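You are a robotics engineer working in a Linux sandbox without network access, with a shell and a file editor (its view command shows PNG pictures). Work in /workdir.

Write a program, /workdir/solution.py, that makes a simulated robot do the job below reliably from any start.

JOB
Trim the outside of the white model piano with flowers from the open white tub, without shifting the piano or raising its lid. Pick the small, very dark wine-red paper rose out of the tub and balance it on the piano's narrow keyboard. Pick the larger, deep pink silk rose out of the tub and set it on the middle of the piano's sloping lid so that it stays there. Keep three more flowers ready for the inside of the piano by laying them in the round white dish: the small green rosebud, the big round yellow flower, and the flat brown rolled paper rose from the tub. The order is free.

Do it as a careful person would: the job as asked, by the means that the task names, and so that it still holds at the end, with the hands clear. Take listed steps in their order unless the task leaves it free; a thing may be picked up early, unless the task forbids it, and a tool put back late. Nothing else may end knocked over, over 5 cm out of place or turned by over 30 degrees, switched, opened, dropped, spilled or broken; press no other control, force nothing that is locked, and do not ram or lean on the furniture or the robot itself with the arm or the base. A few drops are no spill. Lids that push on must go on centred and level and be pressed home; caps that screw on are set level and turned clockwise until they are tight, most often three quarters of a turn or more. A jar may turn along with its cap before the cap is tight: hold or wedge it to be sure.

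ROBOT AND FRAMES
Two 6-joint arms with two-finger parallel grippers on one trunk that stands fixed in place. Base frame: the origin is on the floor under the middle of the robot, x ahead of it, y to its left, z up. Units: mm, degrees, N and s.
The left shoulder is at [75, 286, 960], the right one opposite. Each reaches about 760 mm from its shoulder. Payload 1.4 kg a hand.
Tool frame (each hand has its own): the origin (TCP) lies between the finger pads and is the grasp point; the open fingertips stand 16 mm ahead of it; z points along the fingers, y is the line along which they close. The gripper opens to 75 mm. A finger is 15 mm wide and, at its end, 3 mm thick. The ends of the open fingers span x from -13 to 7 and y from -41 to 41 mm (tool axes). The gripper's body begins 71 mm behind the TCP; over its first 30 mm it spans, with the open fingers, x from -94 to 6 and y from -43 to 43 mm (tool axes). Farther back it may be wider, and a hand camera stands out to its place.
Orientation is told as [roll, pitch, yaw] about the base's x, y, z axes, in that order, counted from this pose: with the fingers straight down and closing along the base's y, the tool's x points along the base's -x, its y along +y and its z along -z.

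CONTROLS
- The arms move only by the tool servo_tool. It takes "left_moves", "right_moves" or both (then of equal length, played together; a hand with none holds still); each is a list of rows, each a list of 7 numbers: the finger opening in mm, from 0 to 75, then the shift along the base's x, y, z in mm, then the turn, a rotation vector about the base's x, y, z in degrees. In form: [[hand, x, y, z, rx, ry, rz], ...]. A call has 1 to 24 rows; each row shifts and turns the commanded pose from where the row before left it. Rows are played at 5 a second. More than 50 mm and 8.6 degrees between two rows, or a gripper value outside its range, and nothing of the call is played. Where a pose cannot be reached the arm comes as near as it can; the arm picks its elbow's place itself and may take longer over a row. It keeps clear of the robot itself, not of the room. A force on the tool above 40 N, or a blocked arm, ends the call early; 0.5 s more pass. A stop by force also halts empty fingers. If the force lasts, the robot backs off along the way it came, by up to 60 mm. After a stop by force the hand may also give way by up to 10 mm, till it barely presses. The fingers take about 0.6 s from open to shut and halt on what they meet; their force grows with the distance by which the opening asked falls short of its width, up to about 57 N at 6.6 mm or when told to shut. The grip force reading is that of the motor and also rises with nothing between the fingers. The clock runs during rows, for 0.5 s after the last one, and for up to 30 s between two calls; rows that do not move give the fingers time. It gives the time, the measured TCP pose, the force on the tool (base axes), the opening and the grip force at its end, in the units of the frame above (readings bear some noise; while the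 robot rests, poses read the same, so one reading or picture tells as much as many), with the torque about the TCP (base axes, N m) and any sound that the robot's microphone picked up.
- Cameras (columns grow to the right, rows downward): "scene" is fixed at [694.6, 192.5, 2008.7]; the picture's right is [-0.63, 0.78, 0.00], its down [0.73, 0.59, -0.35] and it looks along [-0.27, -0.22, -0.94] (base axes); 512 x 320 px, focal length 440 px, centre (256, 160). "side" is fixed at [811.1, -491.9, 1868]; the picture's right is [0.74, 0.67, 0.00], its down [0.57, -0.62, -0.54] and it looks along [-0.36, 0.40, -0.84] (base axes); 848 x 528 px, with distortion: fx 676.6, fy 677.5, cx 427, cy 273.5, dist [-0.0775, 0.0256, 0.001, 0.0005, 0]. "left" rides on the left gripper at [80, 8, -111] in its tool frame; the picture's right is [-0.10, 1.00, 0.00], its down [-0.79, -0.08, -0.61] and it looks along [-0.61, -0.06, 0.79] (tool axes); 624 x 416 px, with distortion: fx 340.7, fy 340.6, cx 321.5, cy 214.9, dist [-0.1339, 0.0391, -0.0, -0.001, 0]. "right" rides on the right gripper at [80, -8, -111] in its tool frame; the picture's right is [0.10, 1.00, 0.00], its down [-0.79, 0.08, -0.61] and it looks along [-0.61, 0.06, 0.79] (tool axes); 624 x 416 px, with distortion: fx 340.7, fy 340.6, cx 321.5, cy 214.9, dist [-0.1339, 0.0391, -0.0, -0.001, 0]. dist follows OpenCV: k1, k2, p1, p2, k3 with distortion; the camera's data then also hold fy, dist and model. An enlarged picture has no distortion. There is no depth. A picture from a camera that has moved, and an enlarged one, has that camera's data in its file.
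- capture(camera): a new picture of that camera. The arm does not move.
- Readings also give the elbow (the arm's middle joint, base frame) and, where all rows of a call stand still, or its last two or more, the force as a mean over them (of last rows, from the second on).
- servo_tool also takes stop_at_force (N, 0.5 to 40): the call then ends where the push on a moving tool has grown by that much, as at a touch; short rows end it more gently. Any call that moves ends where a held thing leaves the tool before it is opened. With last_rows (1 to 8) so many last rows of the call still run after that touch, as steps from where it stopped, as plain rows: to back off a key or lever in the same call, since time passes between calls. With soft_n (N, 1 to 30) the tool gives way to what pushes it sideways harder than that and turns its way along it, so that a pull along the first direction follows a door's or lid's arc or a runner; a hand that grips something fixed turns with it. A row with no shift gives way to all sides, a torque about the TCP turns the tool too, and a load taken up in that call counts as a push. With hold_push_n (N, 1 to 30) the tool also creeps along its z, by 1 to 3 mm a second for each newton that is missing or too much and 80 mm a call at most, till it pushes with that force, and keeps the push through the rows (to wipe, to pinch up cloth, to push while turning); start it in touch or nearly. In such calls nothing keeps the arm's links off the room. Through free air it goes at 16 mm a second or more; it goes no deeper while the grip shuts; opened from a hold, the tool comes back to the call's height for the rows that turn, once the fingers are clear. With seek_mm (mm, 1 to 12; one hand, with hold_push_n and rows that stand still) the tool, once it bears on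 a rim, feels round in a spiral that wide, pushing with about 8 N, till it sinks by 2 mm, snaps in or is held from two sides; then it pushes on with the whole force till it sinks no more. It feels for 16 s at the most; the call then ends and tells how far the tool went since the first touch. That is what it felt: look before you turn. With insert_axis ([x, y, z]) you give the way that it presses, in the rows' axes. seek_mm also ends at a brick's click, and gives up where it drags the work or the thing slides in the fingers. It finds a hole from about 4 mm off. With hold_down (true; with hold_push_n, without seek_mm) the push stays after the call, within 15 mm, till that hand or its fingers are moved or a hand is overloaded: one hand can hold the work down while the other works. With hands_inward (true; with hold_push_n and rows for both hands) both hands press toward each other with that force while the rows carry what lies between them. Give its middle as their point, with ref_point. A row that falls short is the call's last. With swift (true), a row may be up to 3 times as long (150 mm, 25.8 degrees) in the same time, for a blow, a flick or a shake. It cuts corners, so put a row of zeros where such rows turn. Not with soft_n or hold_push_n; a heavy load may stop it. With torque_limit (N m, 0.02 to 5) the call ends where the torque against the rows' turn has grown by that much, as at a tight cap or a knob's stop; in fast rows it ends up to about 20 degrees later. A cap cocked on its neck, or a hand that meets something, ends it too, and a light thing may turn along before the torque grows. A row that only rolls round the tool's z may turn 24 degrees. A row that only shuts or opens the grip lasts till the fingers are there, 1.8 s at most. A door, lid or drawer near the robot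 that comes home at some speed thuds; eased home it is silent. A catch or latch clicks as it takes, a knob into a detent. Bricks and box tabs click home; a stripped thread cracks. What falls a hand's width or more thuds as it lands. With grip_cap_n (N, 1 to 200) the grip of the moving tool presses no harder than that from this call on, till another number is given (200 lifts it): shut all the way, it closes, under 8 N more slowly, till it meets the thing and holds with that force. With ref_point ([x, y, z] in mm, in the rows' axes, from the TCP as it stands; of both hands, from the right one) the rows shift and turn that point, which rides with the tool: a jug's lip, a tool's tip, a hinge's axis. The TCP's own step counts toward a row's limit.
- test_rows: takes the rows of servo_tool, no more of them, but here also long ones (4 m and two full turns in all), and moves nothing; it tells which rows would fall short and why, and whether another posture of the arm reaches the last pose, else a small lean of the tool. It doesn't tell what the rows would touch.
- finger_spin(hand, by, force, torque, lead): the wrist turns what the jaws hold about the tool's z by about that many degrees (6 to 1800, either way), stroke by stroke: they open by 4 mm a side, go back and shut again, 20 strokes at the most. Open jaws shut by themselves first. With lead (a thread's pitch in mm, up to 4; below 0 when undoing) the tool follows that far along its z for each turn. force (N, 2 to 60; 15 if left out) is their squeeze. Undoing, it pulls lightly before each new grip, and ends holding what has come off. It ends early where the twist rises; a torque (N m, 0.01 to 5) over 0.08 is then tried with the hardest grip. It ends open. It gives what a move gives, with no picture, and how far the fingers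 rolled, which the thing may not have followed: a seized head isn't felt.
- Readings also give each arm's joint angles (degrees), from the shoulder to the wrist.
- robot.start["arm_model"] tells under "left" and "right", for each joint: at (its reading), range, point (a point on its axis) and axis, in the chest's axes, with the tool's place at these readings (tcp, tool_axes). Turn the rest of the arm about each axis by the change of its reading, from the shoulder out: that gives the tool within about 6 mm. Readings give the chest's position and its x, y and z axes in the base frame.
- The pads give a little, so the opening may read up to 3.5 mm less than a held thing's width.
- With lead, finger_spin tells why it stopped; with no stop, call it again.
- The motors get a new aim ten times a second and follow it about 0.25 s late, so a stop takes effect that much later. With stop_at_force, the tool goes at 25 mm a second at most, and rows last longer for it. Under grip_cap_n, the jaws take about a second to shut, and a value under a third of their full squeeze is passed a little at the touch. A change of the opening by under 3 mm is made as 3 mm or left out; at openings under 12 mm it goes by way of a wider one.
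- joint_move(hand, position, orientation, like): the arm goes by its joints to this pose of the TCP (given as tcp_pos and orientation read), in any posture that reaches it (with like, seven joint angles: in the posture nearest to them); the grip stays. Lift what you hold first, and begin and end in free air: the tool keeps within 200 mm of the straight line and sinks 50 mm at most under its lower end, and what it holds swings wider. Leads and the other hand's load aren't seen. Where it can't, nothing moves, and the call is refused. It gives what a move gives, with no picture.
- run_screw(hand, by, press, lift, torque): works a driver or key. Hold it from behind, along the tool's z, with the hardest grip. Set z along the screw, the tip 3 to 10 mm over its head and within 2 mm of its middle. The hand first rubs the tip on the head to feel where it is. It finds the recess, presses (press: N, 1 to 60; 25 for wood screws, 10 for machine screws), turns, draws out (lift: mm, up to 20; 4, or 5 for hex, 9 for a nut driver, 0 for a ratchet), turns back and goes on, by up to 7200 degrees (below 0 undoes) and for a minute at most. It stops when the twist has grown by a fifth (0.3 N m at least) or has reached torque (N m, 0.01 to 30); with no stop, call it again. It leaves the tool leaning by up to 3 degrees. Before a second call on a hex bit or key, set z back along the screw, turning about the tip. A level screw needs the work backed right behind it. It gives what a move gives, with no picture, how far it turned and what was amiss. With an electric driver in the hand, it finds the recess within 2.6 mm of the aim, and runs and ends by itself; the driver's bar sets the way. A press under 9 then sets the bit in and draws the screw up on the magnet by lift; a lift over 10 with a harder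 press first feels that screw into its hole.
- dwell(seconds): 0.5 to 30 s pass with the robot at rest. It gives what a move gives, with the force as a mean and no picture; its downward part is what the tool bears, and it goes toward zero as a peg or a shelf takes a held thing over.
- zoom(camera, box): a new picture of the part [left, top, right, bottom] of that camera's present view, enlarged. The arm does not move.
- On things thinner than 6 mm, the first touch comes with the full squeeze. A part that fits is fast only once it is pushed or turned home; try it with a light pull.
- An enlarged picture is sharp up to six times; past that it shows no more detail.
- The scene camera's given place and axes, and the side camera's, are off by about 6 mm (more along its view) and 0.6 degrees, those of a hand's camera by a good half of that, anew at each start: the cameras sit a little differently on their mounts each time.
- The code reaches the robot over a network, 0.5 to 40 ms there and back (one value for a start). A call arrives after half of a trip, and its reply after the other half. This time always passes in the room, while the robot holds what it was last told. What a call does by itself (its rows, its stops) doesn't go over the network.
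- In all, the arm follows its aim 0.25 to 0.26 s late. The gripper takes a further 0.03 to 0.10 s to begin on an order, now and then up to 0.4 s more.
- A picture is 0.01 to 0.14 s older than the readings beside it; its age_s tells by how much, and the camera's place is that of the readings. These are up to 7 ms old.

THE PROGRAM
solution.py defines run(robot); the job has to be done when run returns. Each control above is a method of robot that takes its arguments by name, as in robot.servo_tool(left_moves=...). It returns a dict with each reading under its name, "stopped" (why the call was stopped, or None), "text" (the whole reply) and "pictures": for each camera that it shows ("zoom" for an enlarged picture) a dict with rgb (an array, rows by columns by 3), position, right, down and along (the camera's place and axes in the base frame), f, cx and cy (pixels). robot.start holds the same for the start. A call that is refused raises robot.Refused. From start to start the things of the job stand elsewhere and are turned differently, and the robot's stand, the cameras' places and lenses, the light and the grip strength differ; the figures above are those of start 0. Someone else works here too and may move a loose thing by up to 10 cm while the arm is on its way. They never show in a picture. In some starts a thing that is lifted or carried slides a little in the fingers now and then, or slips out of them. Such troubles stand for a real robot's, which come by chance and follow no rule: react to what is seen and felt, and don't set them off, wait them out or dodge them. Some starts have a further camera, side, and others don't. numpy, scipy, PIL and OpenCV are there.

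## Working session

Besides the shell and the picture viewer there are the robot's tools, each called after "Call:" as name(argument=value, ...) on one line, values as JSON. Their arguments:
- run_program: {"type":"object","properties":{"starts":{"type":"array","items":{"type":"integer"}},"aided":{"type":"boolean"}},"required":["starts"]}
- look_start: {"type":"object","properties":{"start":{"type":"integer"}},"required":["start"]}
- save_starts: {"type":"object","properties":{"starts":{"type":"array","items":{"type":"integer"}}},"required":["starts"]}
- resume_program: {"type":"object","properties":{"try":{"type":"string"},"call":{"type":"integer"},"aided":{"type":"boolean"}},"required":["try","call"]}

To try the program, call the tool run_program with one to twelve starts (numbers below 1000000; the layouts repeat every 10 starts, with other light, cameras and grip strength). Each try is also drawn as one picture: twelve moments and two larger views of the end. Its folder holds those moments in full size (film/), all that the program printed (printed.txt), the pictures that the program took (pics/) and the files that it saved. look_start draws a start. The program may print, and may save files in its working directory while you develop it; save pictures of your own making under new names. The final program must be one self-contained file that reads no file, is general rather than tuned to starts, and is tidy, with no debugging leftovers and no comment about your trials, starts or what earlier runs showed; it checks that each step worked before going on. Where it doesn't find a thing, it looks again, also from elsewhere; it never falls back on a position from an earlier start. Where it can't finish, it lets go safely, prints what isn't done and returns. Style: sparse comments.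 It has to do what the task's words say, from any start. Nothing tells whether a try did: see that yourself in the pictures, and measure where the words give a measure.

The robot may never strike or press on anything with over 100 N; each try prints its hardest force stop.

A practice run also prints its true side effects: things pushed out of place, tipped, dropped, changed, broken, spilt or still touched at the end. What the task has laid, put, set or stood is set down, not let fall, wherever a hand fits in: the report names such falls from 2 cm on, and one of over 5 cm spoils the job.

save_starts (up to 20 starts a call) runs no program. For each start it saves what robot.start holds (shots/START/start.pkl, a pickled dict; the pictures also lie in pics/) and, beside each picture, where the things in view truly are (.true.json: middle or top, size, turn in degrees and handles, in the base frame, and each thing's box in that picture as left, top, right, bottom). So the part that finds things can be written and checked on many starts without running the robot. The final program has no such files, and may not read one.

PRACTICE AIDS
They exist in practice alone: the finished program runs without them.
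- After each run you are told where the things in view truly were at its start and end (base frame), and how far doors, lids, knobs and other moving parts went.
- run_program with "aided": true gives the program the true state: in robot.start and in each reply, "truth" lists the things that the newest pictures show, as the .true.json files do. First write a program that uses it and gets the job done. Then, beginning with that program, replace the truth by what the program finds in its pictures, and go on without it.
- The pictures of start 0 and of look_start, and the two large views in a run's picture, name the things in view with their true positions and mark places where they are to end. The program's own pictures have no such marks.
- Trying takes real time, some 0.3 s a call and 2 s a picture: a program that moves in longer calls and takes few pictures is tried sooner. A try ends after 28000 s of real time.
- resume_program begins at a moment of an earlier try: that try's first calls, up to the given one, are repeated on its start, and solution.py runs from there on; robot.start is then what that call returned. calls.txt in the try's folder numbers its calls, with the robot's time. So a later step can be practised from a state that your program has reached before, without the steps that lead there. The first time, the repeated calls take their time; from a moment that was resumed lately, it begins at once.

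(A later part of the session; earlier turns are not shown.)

```bash
cd /workdir; cat > summ.py <<'E'
import json,glob,pickle,sys
for s in map(int,sys.argv[1:]):
    d=pickle.load(open(f'shots/{s}/start.pkl','rb'))
    print('=====',s,list(d['pictures']), d['left_tcp_pos'],d['right_tcp_pos'],d['chest position'], 'scene',d['pictures']['scene']['position'],d['pictures']['scene']['f'],d['pictures']['scene']['rgb'].shape)
    T={}
    for f in glob.glob(f'shots/{s}/pics/*.true.json'):
        for t in json.load(open(f))['things']:
            T[(t['name'],str(t.get('centre',t.get('top'))))]=t
    for k in sorted(T):
        t=T[k]
        print('  %-22s'%t['name'],t.get('centre',t.get('top')),t.get('size'),t.get('yaw'),t.get('tilt'),t.get('foot_top_z'), t.get('now',''),t.get('pivot',''))
E
python3 summ.py 0 1 2 3 4 5 6 7 8 9 10 11
```

```text
===== 0 ['scene', 'right', 'left', 'side'] [261.3, 77.5, 998.0] [306.1, -141.4, 1002.0] [0.2, -0.0, 960.1] scene [ 694.6  192.5 2008.7] 439.6 (320, 512, 3)
  black tub lid          [380.0, 260.0, 762.0] [134.0, 207.0, 4.0] -90.0 0 [760.0, 763.0]  
  flower tub             [530.0, -100.0, 789.0] [130.0, 203.0, 58.0] -90.0 0 [760.0, 818.0]  
  green rosebud          [377.0, 18.0, 773.0] [25.0, 27.0, 26.0] -36.0 0 [760.0, 786.0]  
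  model piano            [570.0, 100.0, 808.0] [155.0, 235.0, 97.0] -60.0 0 [760.0, 857.0]  
  piano keyboard         [483.0, 47.0, 821.0] [140.0, 26.0] -60.0 None None  
  piano lid              [564.0, 113.0, 873.0] None None None None 11.9 [562.0, 186.0, 857.0]
  piano lid top          [592.0, 135.0, 873.0] [80.0, 70.0] -60.0 None None  
  pink silk rose         [510.0, -100.0, 778.0] [46.0, 40.0, 30.0] -90.0 0 [763.0, 793.0]  
  rolled paper rose      [584.0, -127.0, 771.0] [25.0, 24.0, 15.0] -90.0 0 [763.0, 778.0]  
  tall support block     [520.0, 68.0, 853.0] [28.0, 23.0, 36.0] -60.0 0 [835.0, 871.0]  
  tall support block     [625.0, 129.0, 853.0] [28.0, 23.0, 36.0] -60.0 0 [835.0, 871.0]  
  trinket dish           [329.0, -153.0, 772.0] [110.0, 110.0, 24.0] -173.0 0 [760.0, 784.0]  
  wine-red paper rose    [584.0, -74.0, 775.0] [27.0, 33.0, 23.0] -90.0 0 [763.0, 786.0]  
  yellow ranunculus      [309.0, 85.0, 775.0] [44.0, 42.0, 29.0] -179.0 0 [760.0, 789.0]  
===== 1 ['scene', 'right', 'left', 'side'] [250.3, 106.1, 1020.7] [302.0, -140.7, 999.1] [-0.0, -0.1, 960.2] scene [ 578.8   37.6 1674.8] 327.7 (320, 512, 3)
  black tub lid          [330.0, 260.0, 762.0] [134.0, 207.0, 4.0] -90.0 0 [760.0, 763.0]  
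  flower tub             [480.0, -100.0, 789.0] [130.0, 203.0, 58.0] -90.0 0 [760.0, 818.0]  
  green rosebud          [316.0, -2.0, 773.0] [25.0, 27.0, 26.0] 45.0 0 [760.0, 786.0]  
  model piano            [520.0, 100.0, 808.0] [155.0, 235.0, 97.0] -60.0 0 [760.0, 857.0]  
  piano keyboard         [433.0, 47.0, 821.0] [140.0, 26.0] -60.0 None None  
  piano lid              [514.0, 113.0, 873.0] None None None None 11.9 [512.0, 186.0, 857.0]
  piano lid top          [542.0, 135.0, 873.0] [80.0, 70.0] -60.0 None None  
  pink silk rose         [460.0, -100.0, 778.0] [46.0, 40.0, 30.0] -90.0 0 [763.0, 793.0]  
  rolled paper rose      [534.0, -127.0, 771.0] [25.0, 24.0, 15.0] -90.0 0 [763.0, 778.0]  
  tall support block     [470.0, 68.0, 853.0] [28.0, 23.0, 36.0] -60.0 0 [835.0, 871.0]  
  tall support block     [575.0, 129.0, 853.0] [28.0, 23.0, 36.0] -60.0 0 [835.0, 871.0]  
  trinket dish           [280.0, -111.0, 772.0] [110.0, 110.0, 24.0] -118.0 0 [760.0, 784.0]  
  wine-red paper rose    [534.0, -74.0, 775.0] [27.0, 33.0, 23.0] -90.0 0 [763.0, 786.0]  
  yellow ranunculus      [304.0, 116.0, 775.0] [44.0, 42.0, 29.0] 32.0 0 [760.0, 789.0]  
===== 2 ['scene', 'right', 'left', 'side'] [302.8, 138.3, 999.1] [311.9, -116.5, 999.0] [-0.1, 0.0, 960.1] scene [ 263.2   49.8 1715.5] 351.9 (320, 512, 3)
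  black tub lid          [380.0, 260.0, 762.0] [134.0, 207.0, 4.0] -90.0 0 [760.0, 763.0]  
  flower tub             [530.0, -100.0, 789.0] [130.0, 203.0, 58.0] -90.0 0 [760.0, 818.0]  
  glass mixing mat       [613.0, 318.0, 762.0] [210.0, 150.0, 4.0] -90.0 0 [760.0, 764.0]  
  green rosebud          [385.0, -13.0, 773.0] [25.0, 27.0, 26.0] 98.0 0 [760.0, 786.0]  
  model piano            [570.0, 100.0, 808.0] [155.0, 235.0, 97.0] -60.0 0 [760.0, 857.0]  
  piano keyboard         [483.0, 47.0, 821.0] [140.0, 26.0] -60.0 None None  
  piano lid              [564.0, 113.0, 873.0] None None None None 11.9 [562.0, 186.0, 857.0]
  piano lid top          [591.0, 135.0, 873.0] [80.0, 70.0] -60.0 None None  
  pink silk rose         [510.0, -100.0, 778.0] [46.0, 40.0, 30.0] -90.0 0 [763.0, 793.0]  
  rolled paper rose      [584.0, -127.0, 771.0] [25.0, 24.0, 15.0] -90.0 0 [763.0, 778.0]  
  tall support block     [520.0, 68.0, 853.0] [28.0, 23.0, 36.0] -60.0 0 [835.0, 871.0]  
  tall support block     [625.0, 129.0, 853.0] [28.0, 23.0, 36.0] -60.0 0 [835.0, 871.0]  
  trinket dish           [334.0, -121.0, 772.0] [110.0, 110.0, 24.0] -122.0 0 [760.0, 784.0]  
  wine-red paper rose    [584.0, -74.0, 775.0] [27.0, 33.0, 23.0] -90.0 0 [763.0, 786.0]  
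  yellow ranunculus      [355.0, 51.0, 775.0] [44.0, 42.0, 29.0] 101.0 0 [760.0, 789.0]  
===== 3 ['scene', 'right', 'left', 'side'] [307.6, 125.1, 999.2] [291.4, -161.1, 998.5] [-0.2, -0.2, 960.1] scene [ 637.9  102.4 2027.4] 439.6 (320, 512, 3)
  black tub lid          [380.0, 260.0, 762.0] [134.0, 207.0, 4.0] -90.0 0 [760.0, 763.0]  
  flower tub             [530.0, -100.0, 789.0] [130.0, 203.0, 58.0] -90.0 0 [760.0, 818.0]  
  glass mixing mat       [613.0, 318.0, 762.0] [210.0, 150.0, 4.0] -90.0 0 [760.0, 764.0]  
  green rosebud          [382.0, 13.0, 773.0] [25.0, 27.0, 26.0] 127.0 0 [760.0, 786.0]  
  model piano            [570.0, 100.0, 808.0] [155.0, 235.0, 97.0] -60.0 0 [760.0, 857.0]  
  piano keyboard         [483.0, 47.0, 821.0] [140.0, 26.0] -60.0 None None  
  piano lid              [564.0, 113.0, 873.0] None None None None 11.9 [562.0, 186.0, 857.0]
  piano lid top          [592.0, 135.0, 873.0] [80.0, 70.0] -60.0 None None  
  pink silk rose         [510.0, -100.0, 778.0] [46.0, 40.0, 30.0] -90.0 0 [763.0, 793.0]  
  rolled paper rose      [584.0, -127.0, 771.0] [25.0, 24.0, 15.0] -90.0 0 [763.0, 778.0]  
  tall support block     [520.0, 68.0, 853.0] [28.0, 23.0, 36.0] -60.0 0 [835.0, 871.0]  
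  tall support block     [625.0, 129.0, 853.0] [28.0, 23.0, 36.0] -60.0 0 [835.0, 871.0]  
  trinket dish           [359.0, -128.0, 772.0] [110.0, 110.0, 24.0] 2.0 0 [760.0, 784.0]  
  wine-red paper rose    [584.0, -74.0, 775.0] [27.0, 33.0, 23.0] -90.0 0 [763.0, 786.0]  
  yellow ranunculus      [354.0, 131.0, 775.0] [44.0, 42.0, 29.0] 149.0 0 [760.0, 789.0]  
===== 4 ['scene', 'right', 'left', 'side'] [260.9, 77.2, 999.3] [288.4, -167.4, 999.0] [0.0, -0.1, 960.0] scene [ 475.1  -63.2 1707.3] 388.1 (320, 512, 3)
  black tub lid          [380.0, 260.0, 762.0] [134.0, 207.0, 4.0] -90.0 0 [760.0, 763.0]  
  flower tub             [530.0, -100.0, 789.0] [130.0, 203.0, 58.0] -90.0 0 [760.0, 818.0]  
  green rosebud          [384.0, 1.0, 773.0] [25.0, 27.0, 26.0] -168.0 0 [760.0, 786.0]  
  model piano            [570.0, 100.0, 808.0] [155.0, 235.0, 97.0] -60.0 0 [760.0, 857.0]  
  piano keyboard         [483.0, 47.0, 821.0] [140.0, 26.0] -60.0 None None  
  piano lid              [564.0, 113.0, 873.0] None None None None 11.9 [562.0, 186.0, 857.0]
  piano lid top          [592.0, 135.0, 873.0] [80.0, 70.0] -60.0 None None  
  pink silk rose         [510.0, -100.0, 778.0] [46.0, 40.0, 30.0] -90.0 0 [763.0, 793.0]  
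  rolled paper rose      [584.0, -127.0, 771.0] [25.0, 24.0, 15.0] -90.0 0 [763.0, 778.0]  
  tall support block     [520.0, 68.0, 853.0] [28.0, 23.0, 36.0] -60.0 0 [835.0, 871.0]  
  tall support block     [625.0, 129.0, 853.0] [28.0, 23.0, 36.0] -60.0 0 [835.0, 871.0]  
  trinket dish           [359.0, -110.0, 772.0] [110.0, 110.0, 24.0] 179.0 0 [760.0, 784.0]  
  wine-red paper rose    [584.0, -74.0, 775.0] [27.0, 33.0, 23.0] -90.0 0 [763.0, 786.0]  
  yellow ranunculus      [387.0, 122.0, 775.0] [44.0, 42.0, 29.0] 103.0 0 [760.0, 789.0]  
===== 5 ['scene', 'right', 'left', 'side'] [308.3, 125.5, 999.3] [311.8, -118.4, 998.8] [0.1, -0.1, 960.0] scene [ 648.6   23.  1675.6] 370.8 (320, 512, 3)
  black tub lid          [380.0, 310.0, 762.0] [134.0, 207.0, 4.0] -90.0 0 [760.0, 763.0]  
  flower tub             [530.0, -50.0, 789.0] [130.0, 203.0, 58.0] -90.0 0 [760.0, 818.0]  
  green rosebud          [383.0, 61.0, 773.0] [25.0, 27.0, 26.0] 60.0 0 [760.0, 786.0]  
  model piano            [570.0, 150.0, 808.0] [155.0, 235.0, 97.0] -60.0 0 [760.0, 857.0]  
  piano keyboard         [483.0, 97.0, 821.0] [140.0, 26.0] -60.0 None None  
  piano lid              [564.0, 163.0, 873.0] None None None None 11.9 [562.0, 236.0, 857.0]
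  piano lid top          [592.0, 185.0, 873.0] [80.0, 70.0] -60.0 None None  
  pink silk rose         [510.0, -50.0, 778.0] [46.0, 40.0, 30.0] -90.0 0 [763.0, 793.0]  
  rolled paper rose      [584.0, -77.0, 771.0] [25.0, 24.0, 15.0] -90.0 0 [763.0, 778.0]  
  tall support block     [520.0, 118.0, 853.0] [28.0, 23.0, 36.0] -60.0 0 [835.0, 871.0]  
  tall support block     [625.0, 179.0, 853.0] [28.0, 23.0, 36.0] -60.0 0 [835.0, 871.0]  
  trinket dish           [324.0, -99.0, 772.0] [110.0, 110.0, 24.0] -73.0 0 [760.0, 784.0]  
  wine-red paper rose    [584.0, -24.0, 775.0] [27.0, 33.0, 23.0] -90.0 0 [763.0, 786.0]  
  yellow ranunculus      [299.0, 61.0, 775.0] [44.0, 42.0, 29.0] -12.0 0 [760.0, 789.0]  
===== 6 ['scene', 'right', 'left', 'side'] [256.9, 90.1, 999.5] [307.7, -128.2, 998.8] [0.1, -0.1, 959.9] scene [ 520.1  184.6 1695.7] 374.8 (320, 512, 3)
  black tub lid          [380.0, 260.0, 762.0] [134.0, 207.0, 4.0] -90.0 0 [760.0, 763.0]  
  flower tub             [530.0, -100.0, 789.0] [130.0, 203.0, 58.0] -90.0 0 [760.0, 818.0]  
  green rosebud          [364.0, 4.0, 773.0] [25.0, 27.0, 26.0] -172.0 0 [760.0, 786.0]  
  model piano            [570.0, 100.0, 808.0] [155.0, 235.0, 97.0] -60.0 0 [760.0, 857.0]  
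  piano keyboard         [483.0, 47.0, 821.0] [140.0, 26.0] -60.0 None None  
  piano lid              [564.0, 113.0, 873.0] None None None None 11.9 [562.0, 186.0, 857.0]
  piano lid top          [592.0, 135.0, 873.0] [80.0, 70.0] -60.0 None None  
  pink silk rose         [510.0, -100.0, 778.0] [46.0, 40.0, 30.0] -90.0 0 [763.0, 793.0]  
  rolled paper rose      [584.0, -127.0, 771.0] [25.0, 24.0, 15.0] -90.0 0 [763.0, 778.0]  
  tall support block     [520.0, 68.0, 853.0] [28.0, 23.0, 36.0] -60.0 0 [835.0, 871.0]  
  tall support block     [625.0, 129.0, 853.0] [28.0, 23.0, 36.0] -60.0 0 [835.0, 871.0]  
  trinket dish           [317.0, -99.0, 772.0] [110.0, 110.0, 24.0] 79.0 0 [760.0, 784.0]  
  wine-red paper rose    [584.0, -74.0, 775.0] [27.0, 33.0, 23.0] -90.0 0 [763.0, 786.0]  
  yellow ranunculus      [325.0, 89.0, 775.0] [44.0, 42.0, 29.0] -108.0 0 [760.0, 789.0]  
===== 7 ['scene', 'right', 'left', 'side'] [293.2, 160.8, 998.5] [309.3, -125.4, 999.1] [-0.1, -0.0, 960.1] scene [ 770.2   94.6 1997.6] 439.6 (320, 512, 3)
  black tub lid          [380.0, 310.0, 762.0] [134.0, 207.0, 4.0] -90.0 0 [760.0, 763.0]  
  flower tub             [530.0, -50.0, 789.0] [130.0, 203.0, 58.0] -90.0 0 [760.0, 818.0]  
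  glass mixing mat       [613.0, 368.0, 762.0] [210.0, 150.0, 4.0] -90.0 0 [760.0, 764.0]  
  green rosebud          [394.0, 92.0, 773.0] [25.0, 27.0, 26.0] -12.0 0 [760.0, 786.0]  
  model piano            [570.0, 150.0, 808.0] [155.0, 235.0, 97.0] -60.0 0 [760.0, 857.0]  
  piano keyboard         [483.0, 97.0, 821.0] [140.0, 26.0] -60.0 None None  
  piano lid              [564.0, 163.0, 873.0] None None None None 11.9 [562.0, 236.0, 857.0]
  piano lid top          [592.0, 185.0, 873.0] [80.0, 70.0] -60.0 None None  
  pink silk rose         [510.0, -50.0, 778.0] [46.0, 40.0, 30.0] -90.0 0 [763.0, 793.0]  
  rolled paper rose      [584.0, -77.0, 771.0] [25.0, 24.0, 15.0] -90.0 0 [763.0, 778.0]  
  tall support block     [520.0, 118.0, 853.0] [28.0, 23.0, 36.0] -60.0 0 [835.0, 871.0]  
  tall support block     [625.0, 179.0, 853.0] [28.0, 23.0, 36.0] -60.0 0 [835.0, 871.0]  
  trinket dish           [337.0, -88.0, 772.0] [110.0, 110.0, 24.0] 72.0 0 [760.0, 784.0]  
  wine-red paper rose    [584.0, -24.0, 775.0] [27.0, 33.0, 23.0] -90.0 0 [763.0, 786.0]  
  yellow ranunculus      [334.0, 27.0, 775.0] [44.0, 42.0, 29.0] -157.0 0 [760.0, 789.0]  
===== 8 ['scene', 'right', 'left', 'side'] [309.6, 128.1, 999.0] [306.9, -129.0, 999.2] [0.1, 0.1, 960.2] scene [ 172.1  111.  2042.8] 439.6 (320, 512, 3)
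  black tub lid          [380.0, 260.0, 762.0] [134.0, 207.0, 4.0] -90.0 0 [760.0, 763.0]  
  flower tub             [530.0, -100.0, 789.0] [130.0, 203.0, 58.0] -90.0 0 [760.0, 818.0]  
  glass mixing mat       [613.0, 318.0, 762.0] [210.0, 150.0, 4.0] -90.0 0 [760.0, 764.0]  
  green rosebud          [375.0, -30.0, 773.0] [25.0, 27.0, 26.0] -69.0 0 [760.0, 786.0]  
  model piano            [570.0, 100.0, 808.0] [155.0, 235.0, 97.0] -60.0 0 [760.0, 857.0]  
  piano keyboard         [483.0, 47.0, 821.0] [140.0, 26.0] -60.0 None None  
  piano lid              [564.0, 113.0, 873.0] None None None None 11.9 [562.0, 186.0, 857.0]
  piano lid top          [592.0, 135.0, 873.0] [80.0, 70.0] -60.0 None None  
  pink silk rose         [510.0, -100.0, 778.0] [46.0, 40.0, 30.0] -90.0 0 [763.0, 793.0]  
  rolled paper rose      [584.0, -127.0, 771.0] [25.0, 24.0, 15.0] -90.0 0 [763.0, 778.0]  
  tall support block     [520.0, 68.0, 853.0] [28.0, 23.0, 36.0] -60.0 0 [835.0, 871.0]  
  tall support block     [625.0, 129.0, 853.0] [28.0, 23.0, 36.0] -60.0 0 [835.0, 871.0]  
  trinket dish           [354.0, -141.0, 772.0] [110.0, 110.0, 24.0] 93.0 0 [760.0, 784.0]  
  wine-red paper rose    [584.0, -74.0, 775.0] [27.0, 33.0, 23.0] -90.0 0 [763.0, 786.0]  
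  yellow ranunculus      [336.0, 127.0, 775.0] [44.0, 42.0, 29.0] 81.0 0 [760.0, 789.0]  
===== 9 ['scene', 'right', 'left', 'side'] [268.0, 50.3, 999.9] [293.1, -156.4, 1022.4] [-0.2, -0.0, 960.0] scene [ 632.1   30.  1676.3] 332.4 (320, 512, 3)
  black tub lid          [380.0, 210.0, 762.0] [134.0, 207.0, 4.0] -90.0 0 [760.0, 763.0]  
  flower tub             [530.0, -150.0, 789.0] [130.0, 203.0, 58.0] -90.0 0 [760.0, 818.0]  
  green rosebud          [392.0, -55.0, 773.0] [25.0, 27.0, 26.0] -53.0 0 [760.0, 786.0]  
  model piano            [570.0, 50.0, 808.0] [155.0, 235.0, 97.0] -60.0 0 [760.0, 857.0]  
  piano keyboard         [483.0, -3.0, 821.0] [140.0, 26.0] -60.0 None None  
  piano lid              [564.0, 63.0, 873.0] None None None None 11.9 [562.0, 136.0, 857.0]
  piano lid top          [592.0, 85.0, 873.0] [80.0, 70.0] -60.0 None None  
  pink silk rose         [510.0, -150.0, 778.0] [46.0, 40.0, 30.0] -90.0 0 [763.0, 793.0]  
  rolled paper rose      [584.0, -177.0, 771.0] [25.0, 24.0, 15.0] -90.0 0 [763.0, 778.0]  
  tall support block     [520.0, 18.0, 853.0] [28.0, 23.0, 36.0] -60.0 0 [835.0, 871.0]  
  tall support block     [625.0, 79.0, 853.0] [28.0, 23.0, 36.0] -60.0 0 [835.0, 871.0]  
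  trinket dish           [319.0, -156.0, 772.0] [110.0, 110.0, 24.0] -170.0 0 [760.0, 784.0]  
  wine-red paper rose    [584.0, -124.0, 775.0] [27.0, 33.0, 23.0] -90.0 0 [763.0, 786.0]  
  yellow ranunculus      [306.0, 37.0, 775.0] [44.0, 42.0, 29.0] 39.0 0 [760.0, 789.0]  
===== 10 ['scene', 'right', 'left', 'side'] [247.4, 115.8, 1023.9] [296.8, -151.3, 998.5] [0.1, 0.0, 960.0] scene [ 422.5  125.5 1714.4] 434.8 (320, 512, 3)
  black tub lid          [380.0, 260.0, 762.0] [134.0, 207.0, 4.0] -90.0 0 [760.0, 763.0]  
  flower tub             [530.0, -100.0, 789.0] [130.0, 203.0, 58.0] -90.0 0 [760.0, 818.0]  
  green rosebud          [377.0, 18.0, 773.0] [25.0, 27.0, 26.0] -36.0 0 [760.0, 786.0]  
  model piano            [570.0, 100.0, 808.0] [155.0, 235.0, 97.0] -60.0 0 [760.0, 857.0]  
  piano keyboard         [483.0, 47.0, 821.0] [140.0, 26.0] -60.0 None None  
  piano lid              [564.0, 113.0, 873.0] None None None None 11.9 [562.0, 186.0, 857.0]
  piano lid top          [592.0, 135.0, 873.0] [80.0, 70.0] -60.0 None None  
  pink silk rose         [510.0, -100.0, 778.0] [46.0, 40.0, 30.0] -90.0 0 [763.0, 793.0]  
  rolled paper rose      [584.0, -127.0, 771.0] [25.0, 24.0, 15.0] -90.0 0 [763.0, 778.0]  
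  tall support block     [520.0, 68.0, 853.0] [28.0, 23.0, 36.0] -60.0 0 [835.0, 871.0]  
  tall support block     [625.0, 129.0, 853.0] [28.0, 23.0, 36.0] -60.0 0 [835.0, 871.0]  
  trinket dish           [329.0, -153.0, 772.0] [110.0, 110.0, 24.0] -173.0 0 [760.0, 784.0]  
  wine-red paper rose    [584.0, -74.0, 775.0] [27.0, 33.0, 23.0] -90.0 0 [763.0, 786.0]  
  yellow ranunculus      [309.0, 85.0, 775.0] [44.0, 42.0, 29.0] -179.0 0 [760.0, 789.0]  
===== 11 ['scene', 'right', 'left', 'side'] [261.2, 76.4, 999.1] [298.2, -148.9, 999.1] [0.0, -0.1, 960.0] scene [ 581.5   99.4 1668. ] 334.5 (320, 512, 3)
  black tub lid          [330.0, 260.0, 762.0] [134.0, 207.0, 4.0] -90.0 0 [760.0, 763.0]  
  flower tub             [480.0, -100.0, 789.0] [130.0, 203.0, 58.0] -90.0 0 [760.0, 818.0]  
  green rosebud          [316.0, -2.0, 773.0] [25.0, 27.0, 26.0] 45.0 0 [760.0, 786.0]  
  model piano            [520.0, 100.0, 808.0] [155.0, 235.0, 97.0] -60.0 0 [760.0, 857.0]  
  piano keyboard         [433.0, 47.0, 821.0] [140.0, 26.0] -60.0 None None  
  piano lid              [514.0, 113.0, 873.0] None None None None 11.9 [512.0, 186.0, 857.0]
  piano lid top          [542.0, 135.0, 873.0] [80.0, 70.0] -60.0 None None  
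  pink silk rose         [460.0, -100.0, 778.0] [46.0, 40.0, 30.0] -90.0 0 [763.0, 793.0]  
  rolled paper rose      [534.0, -127.0, 771.0] [25.0, 24.0, 15.0] -90.0 0 [763.0, 778.0]  
  tall support block     [470.0, 68.0, 853.0] [28.0, 23.0, 36.0] -60.0 0 [835.0, 871.0]  
  tall support block     [575.0, 129.0, 853.0] [28.0, 23.0, 36.0] -60.0 0 [835.0, 871.0]  
  trinket dish           [280.0, -111.0, 772.0] [110.0, 110.0, 24.0] -118.0 0 [760.0, 784.0]  
  wine-red paper rose    [534.0, -74.0, 775.0] [27.0, 33.0, 23.0] -90.0 0 [763.0, 786.0]  
  yellow ranunculus      [304.0, 116.0, 775.0] [44.0, 42.0, 29.0] 32.0 0 [760.0, 789.0]  
```

```bash
cd /workdir; mkdir -p v; cat > mont.py <<'E'
import cv2,sys,numpy as np
def mont(files,out,cols,scale=1.0,labels=None):
    ims=[cv2.imread(f) if isinstance(f,str) else f for f in files]
    ims=[cv2.resize(i,None,fx=scale,fy=scale,interpolation=cv2.INTER_AREA if scale<1 else cv2.INTER_CUBIC) for i in ims]
    h=max(i.shape[0] for i in ims);w=max(i.shape[1] for i in ims)
    rows=(len(ims)+cols-1)//cols
    M=np.zeros((rows*h,cols*w,3),np.uint8)
    for k,i in enumerate(ims):
        r,c=divmod(k,cols)
        M[r*h:r*h+i.shape[0],c*w:c*w+i.shape[1]]=i
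        lab=labels[k] if labels else (files[k][-28:] if isinstance(files[k],str) else str(k))
        cv2.putText(M,lab,(c*w+3,r*h+12),0,0.4,(0,255,255),1)
    cv2.imwrite(out,M)
if __name__=='__main__':
    mont(sys.argv[4:],sys.argv[1],int(sys.argv[2]),float(sys.argv[3]))
E
python3 mont.py v/a.png 3 1 shots/{0,1,2,3,4,5,6,7,8,9,10,11}/pics/000_scene.png
python3 mont.py v/b.png 2 1 shots/{0,1,2,3,4,5}/pics/000_side.png
```

```text
(no output)
```

View /workdir/v/a.png

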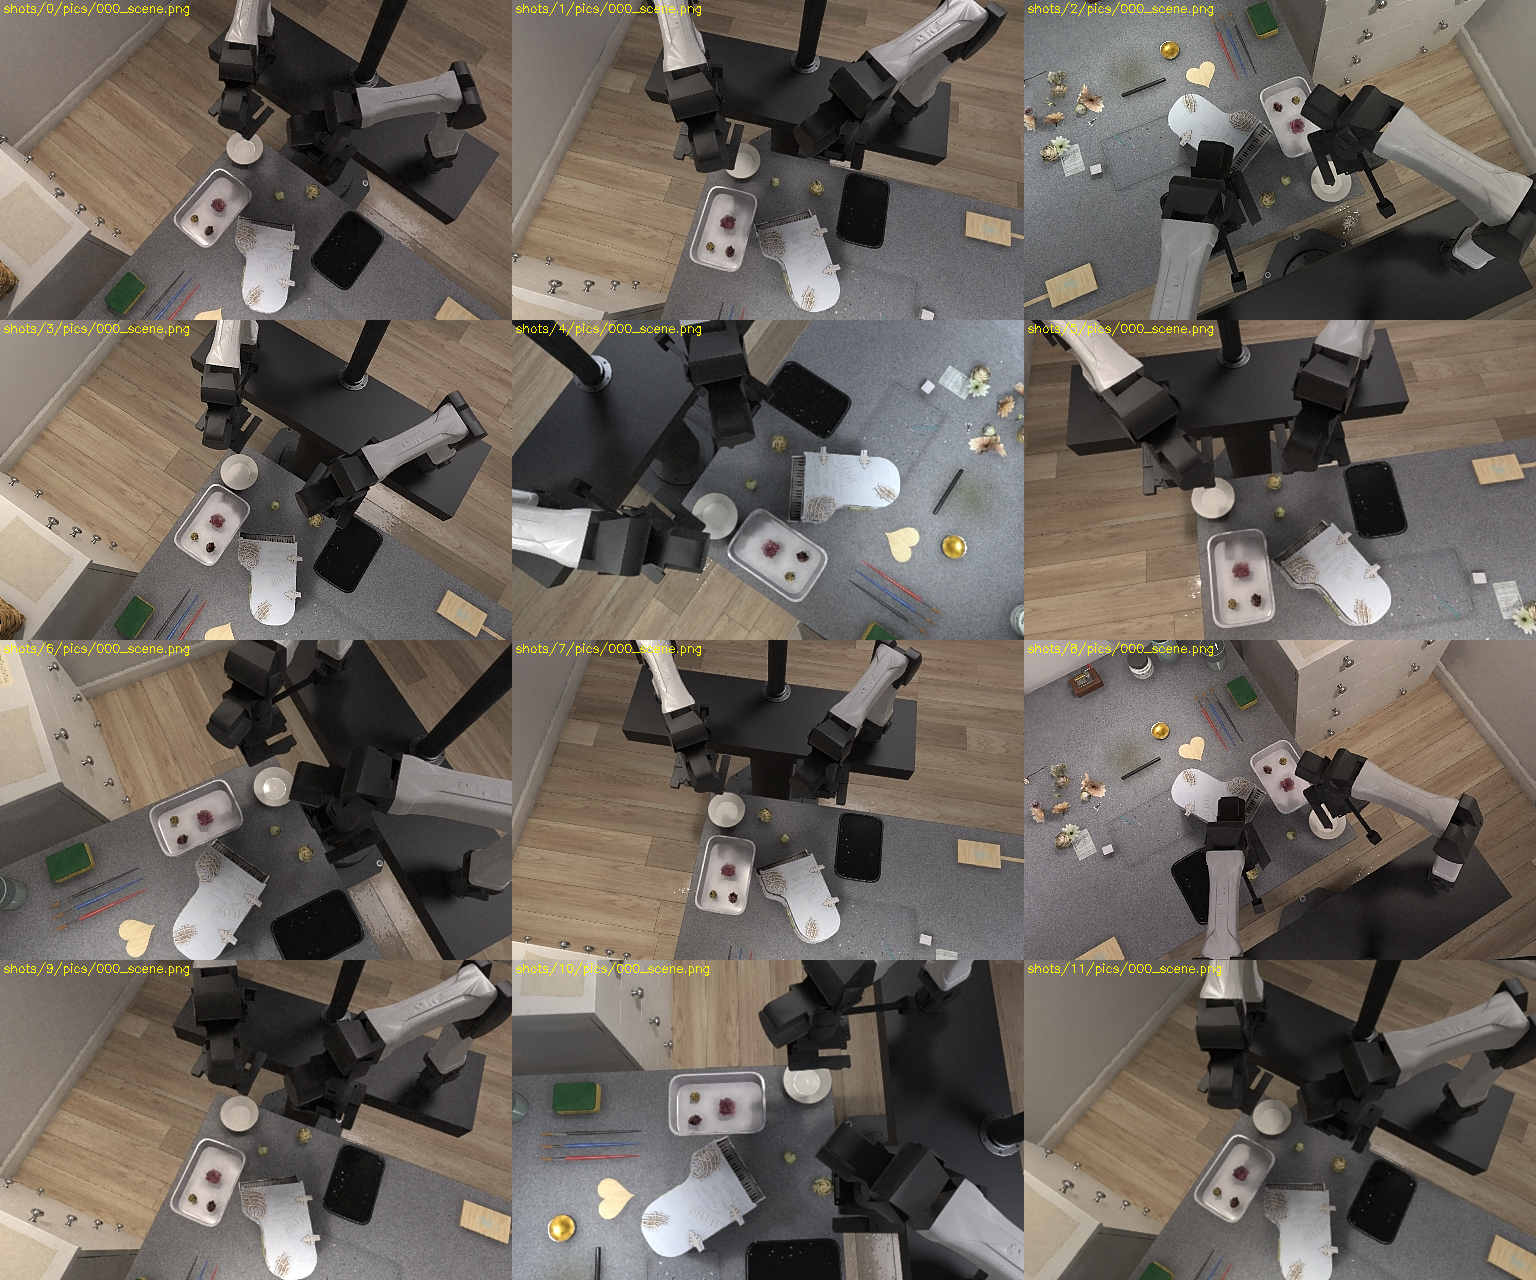

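View /workdir/v/b.png

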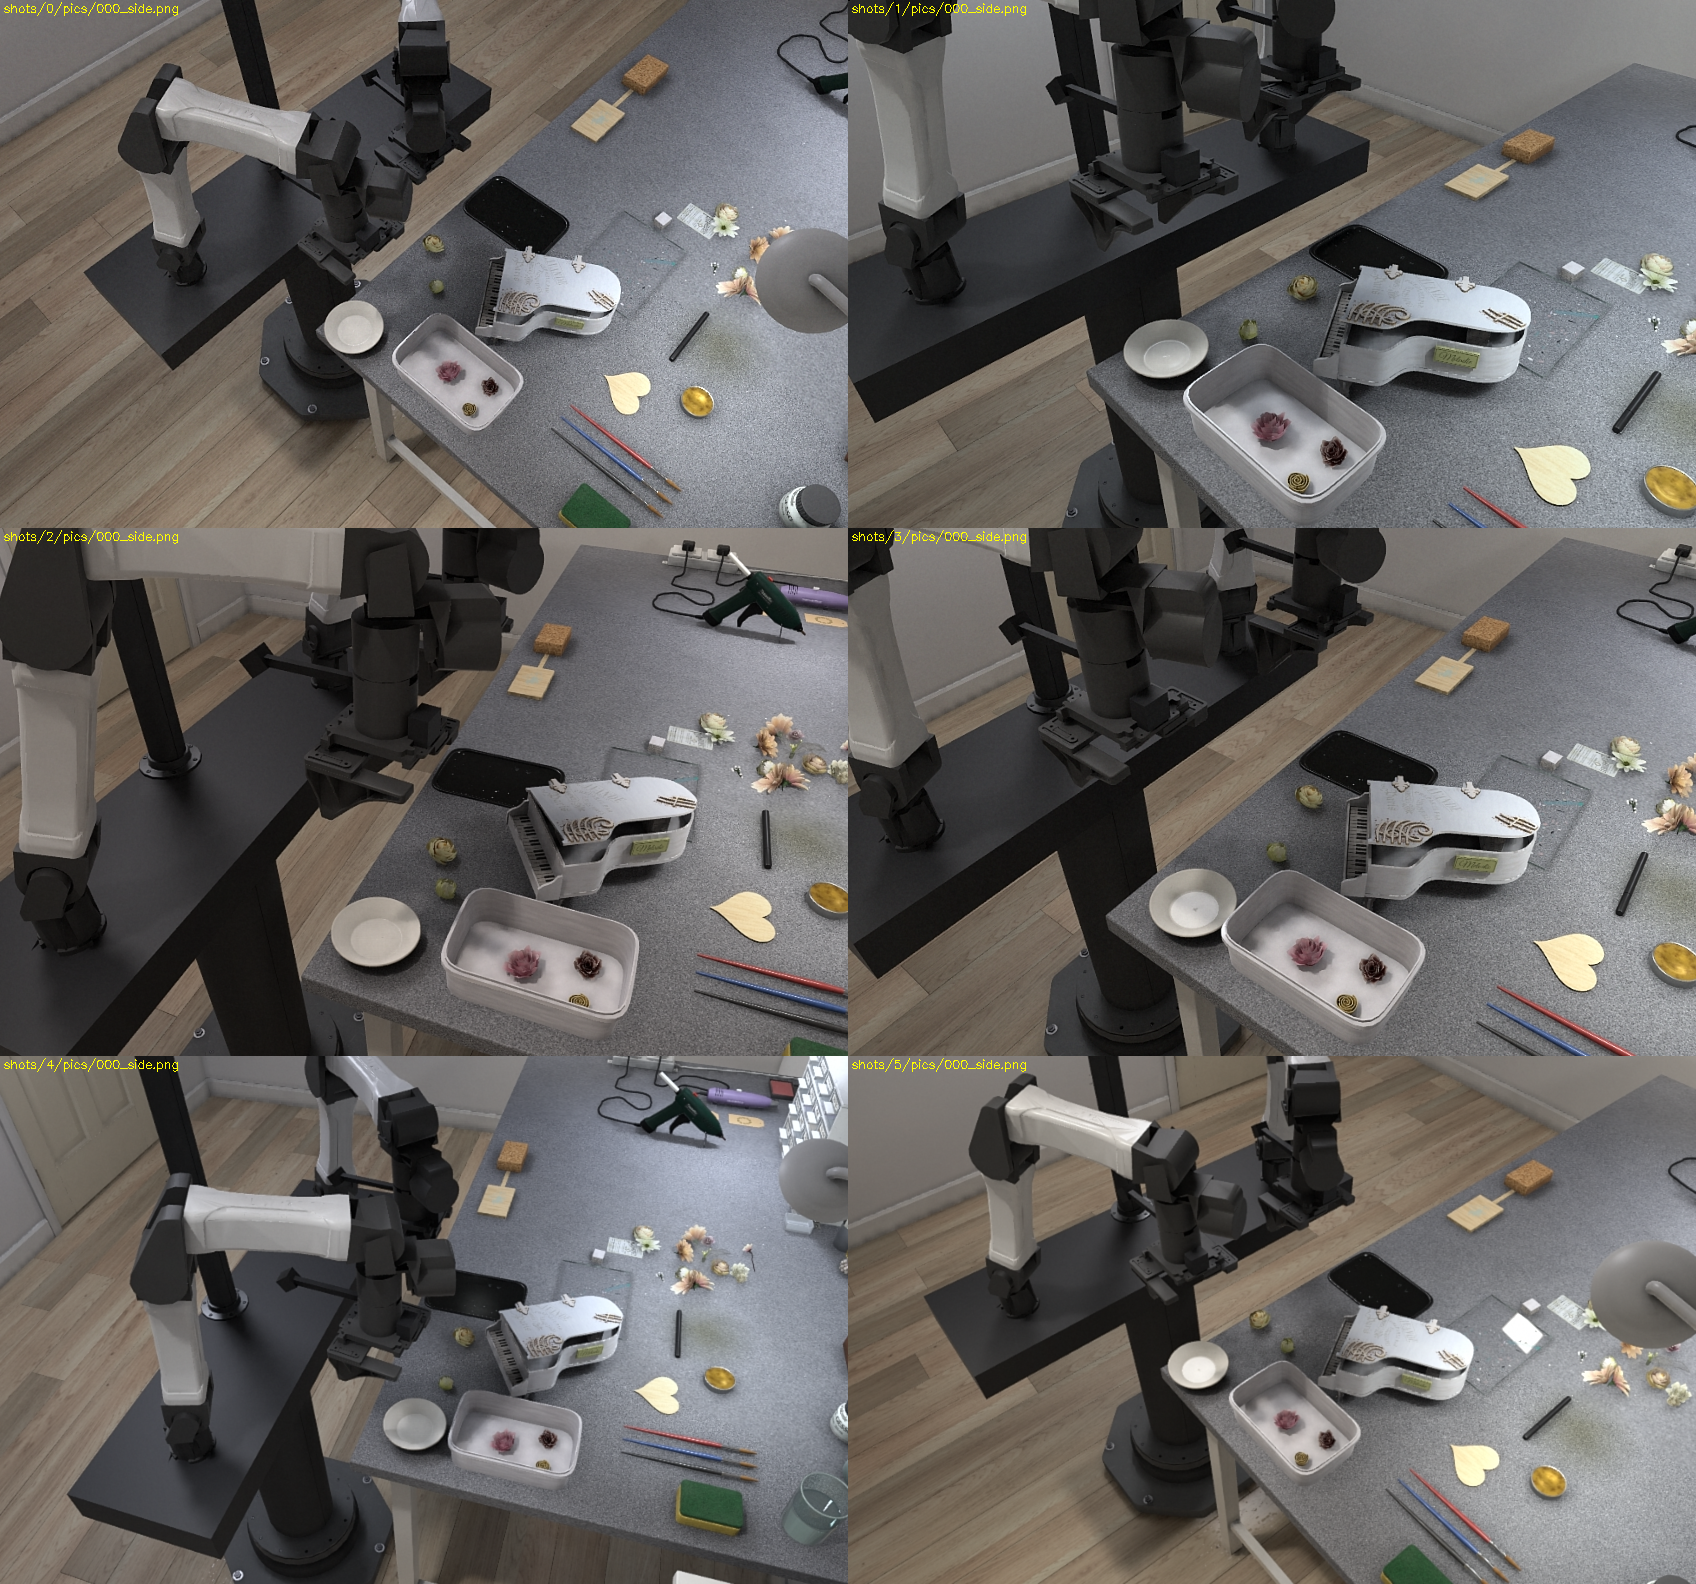

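```bash
cd /workdir; cat > solution.py <<'E'
import numpy as np, pickle, time
from scipy.spatial.transform import Rotation as Rot
R0=np.diag([-1.,1,-1])
def pose(r,h):
    return np.array(r[h+'_tcp_pos'],float), Rot.from_euler('xyz',r[h+'_orientation'],degrees=True).as_matrix()@R0
def run(robot):
    log=[]
    r=robot.start
    print([m for m in dir(robot) if not m.startswith('_')])
    cmd={h:pose(r,h) for h in ('left','right')}
    def go(h,p,rpy,op=75):
        nonlocal r
        R=Rot.from_euler('xyz',rpy,degrees=True).as_matrix()@R0
        p0,Rc=cmd[h]
        d=np.array(p)-p0; rv=Rot.from_matrix(R@Rc.T).as_rotvec(degrees=True)
        n=int(max(1,np.ceil(np.linalg.norm(d)/30),np.ceil(np.linalg.norm(rv)/7)))
        rows=[[op,*(d/n),*(rv/n)]]*n+[[op,0,0,0,0,0,0]]*2
        t=time.time()
        r=robot.servo_tool(**{h+'_moves':[list(map(float,x)) for x in rows]})
        cmd[h]=(np.array(p,float),R)
        print('go',h,p,rpy,'->',r[h+'_tcp_pos'],r[h+'_orientation'],r[h+'_ft_force'],r['stopped'],list(r['pictures']),round(time.time()-t,2))
        log.append(r)
    def zoom(c,b):
        t=time.time()
        z=robot.zoom(camera=c,box=b); log.append(z)
        p=z['pictures']['zoom']
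        print('zoom',c,b,p['rgb'].shape,{k:v for k,v in p.items() if k!='rgb'},round(time.time()-t,2))
    zoom('scene',[170,130,330,320])
    zoom('scene',[225,210,310,320])
    zoom('side',[465,240,630,350])
    zoom('right',[0,0,624,416])
    zoom('right',[200,130,440,290])
    go('left',[260,300,1000],[0,0,0])
    print(r['text'])
    go('right',[560,-100,900],[0,0,0])
    zoom('right',[200,0,440,200])
    go('right',[500,57,950],[0,0,30])
    zoom('right',[160,0,480,213])
    go('right',[483,47,900],[0,0,30])
    zoom('right',[160,0,480,213])
    go('right',[480,45,870],[0,0,30],50)
    zoom('right',[160,60,480,273])
    go('right',[480,45,950],[0,0,30])
    go('right',[620,140,950],[0,0,30])
    zoom('right',[120,0,520,266])
    pickle.dump(log,open('log.pkl','wb'))
E
```

```text
(no output)
```

Call:
run_program(starts=[0], aided=true)

```text
start 0: the program ran to its end; ended at 10 s after 17 calls; force stops 0; side effects: none; picture: runs/002_start0/film.png
truly, at the start (base frame, mm): wine-red paper rose middle [584.0, -74.0, 775.0], turned -90.0 degrees; piano keyboard top [483.0, 47.0, 821.0], turned -60.0 degrees; pink silk rose middle [510.0, -100.0, 778.0], turned -90.0 degrees; piano lid top top [592.0, 135.0, 873.0], turned -60.0 degrees; green rosebud middle [377.0, 18.0, 773.0], turned -36.0 degrees; trinket dish middle [329.0, -153.0, 772.0], turned -173.0 degrees; yellow ranunculus middle [309.0, 85.0, 775.0], turned -179.0 degrees; rolled paper rose middle [584.0, -127.0, 771.0], turned -90.0 degrees; tall support block middle [520.0, 68.0, 853.0], turned -60.0 degrees; flower tub middle [530.0, -100.0, 789.0], turned -90.0 degrees; black tub lid middle [380.0, 260.0, 762.0], turned -90.0 degrees; piano lid middle [564.0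, 113.0, 873.0], turned to 11.9 degrees (shut 12.0, open 96.0); model piano middle [570.0, 100.0, 808.0], turned -60.0 degrees; tall support block middle [625.0, 129.0, 853.0], turned -60.0 degrees
truly, at the end (base frame, mm): wine-red paper rose middle [584.0, -74.0, 775.0], turned -90.0 degrees; piano keyboard top [483.0, 47.0, 821.0], turned -60.0 degrees; pink silk rose middle [510.0, -100.0, 778.0], turned -90.0 degrees; piano lid top top [592.0, 135.0, 873.0], turned -60.0 degrees; green rosebud middle [377.0, 18.0, 773.0], turned -36.0 degrees; trinket dish middle [329.0, -153.0, 772.0], turned -173.0 degrees; yellow ranunculus middle [309.0, 85.0, 775.0], turned -179.0 degrees; rolled paper rose middle [584.0, -127.0, 771.0], turned -90.0 degrees; flower tub middle [530.0, -100.0, 789.0], turned -90.0 degrees; tall support block middle [520.0, 68.0, 853.0], turned -60.0 degrees; piano lid middle [564.0, 113.0, 873.0], turned to 11.9 degrees (shut 12.0, open 96.0); black tub lid middle [380.0, 260.0, 762.0], turned -90.0 degrees; model piano middle [570.0, 100.0, 808.0], turned -60.0 degrees; tall support block middle [625.0, 129.0, 853.0], turned -60.0 degrees; wooden plaque middle [350.0, 600.0, 766.0], turned -90.0 degrees; large wooden heart middle [759.0, 90.0, 761.0], turned -85.0 degrees
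truly, parts that move: piano lid turns from 12 (shut) to 96 (open) degrees: 11.9 at the start, 11.9 to 11.9 on the way, 11.9 at the end
rientation: [0.3, -1.1, 0.0]
right_ft_force: [-0.2, 0.2, -0.1]
right_mean force: [-0.06, 0.26, 0.26]
right_moment: [0.01, 0.01, 0.0]
right_opening: 75.0
right_gripper_force: 0.0
right_joint angles: [28.8, 12.0, 0.0, 86.1, 80.8, 90.2, 28.8]
right_elbow: [126.1, -264.0, 1217.9]
left joints allow a turn about the tool's z of: [120.0, -120.0]
chest position: [0.2, -0.0, 960.1]
chest axes: [[1.0, 0.0, 0.0], [0.0, 1.0, 0.0], [0.0, 0.0, 1.0]]
go right [560, -100, 900] [0, 0, 0] -> [450.4, -116.8, 945.5] [0.3, -1.1, 0.0] [5.3, 2.5, 2.6] None [] 1.17
zoom right [200, 0, 440, 200] (414, 624, 3) {'position': array([ 366.5, -126.5, 1055.8]), 'right': array([-0.0979,  0.9952,  0.0038]), 'down': array([0.7743, 0.0738, 0.6285]), 'along': array([ 0.6251,  0.0644, -0.7778]), 'f': 654.4, 'cx': 314.4, 'cy': 442.3, 'age_s': 0.039} 0.43
go right [500, 57, 950] [0, 0, 30] -> [447.7, -110.8, 944.1] [0.3, -1.1, 1.1] [1.7, 0.5, 0.8] None [] 0.5
zoom right [160, 0, 480, 213] (414, 624, 3) {'position': array([ 364. , -122.2, 1054.4]), 'right': array([-0.1179,  0.993 ,  0.0038]), 'down': array([0.7735, 0.0894, 0.6274]), 'along': array([ 0.6227,  0.077 , -0.7786]), 'f': 609.9, 'cx': 314.0, 'cy': 417.1, 'age_s': 0.042} 0.43
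go right [483, 47, 900] [0, 0, 30] -> [429.7, -119.6, 890.7] [0.0, -0.4, 1.6] [2.5, 1.3, -0.4] None [] 0.82
zoom right [160, 0, 480, 213] (414, 624, 3) {'position': array([ 347.4, -130.9, 1001.8]), 'right': array([-1.256e-01,  9.921e-01,  3.000e-04]), 'down': array([0.7799, 0.0985, 0.6181]), 'along': array([ 0.6132,  0.0778, -0.7861]), 'f': 609.9, 'cx': 314.0, 'cy': 417.1, 'age_s': 0.044} 0.4
go right [480, 45, 870] [0, 0, 30] -> [426.9, -121.3, 864.4] [0.1, -0.6, 1.8] [3.6, 2.2, 0.7] None [] 0.81
zoom right [160, 60, 480, 273] (414, 624, 3) {'position': array([ 344.1, -133.1,  975.4]), 'right': array([-0.1298,  0.9915,  0.0017]), 'down': array([0.7773, 0.1006, 0.621 ]), 'along': array([ 0.6156,  0.0818, -0.7838]), 'f': 627.7, 'cx': 314.2, 'cy': 302.7, 'age_s': 0.021} 0.37
go right [480, 45, 950] [0, 0, 30] -> [425.4, -122.0, 937.4] [-0.1, -0.1, 1.8] [-0.9, -0.2, -2.2] None [] 0.93
go right [620, 140, 950] [0, 0, 30] -> [449.6, -107.6, 948.3] [0.6, -1.7, 1.8] [-3.9, -3.0, -1.2] None [] 0.63
zoom right [120, 0, 520, 266] (414, 624, 3) {'position': array([ 364.9, -120.5, 1057.7]), 'right': array([-0.1291,  0.9916,  0.0078]), 'down': array([0.7653, 0.0946, 0.6367]), 'along': array([ 0.6306,  0.0881, -0.771 ]), 'f': 484.5, 'cx': 313.3, 'cy': 336.5, 'age_s': 0.024} 0.57
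```

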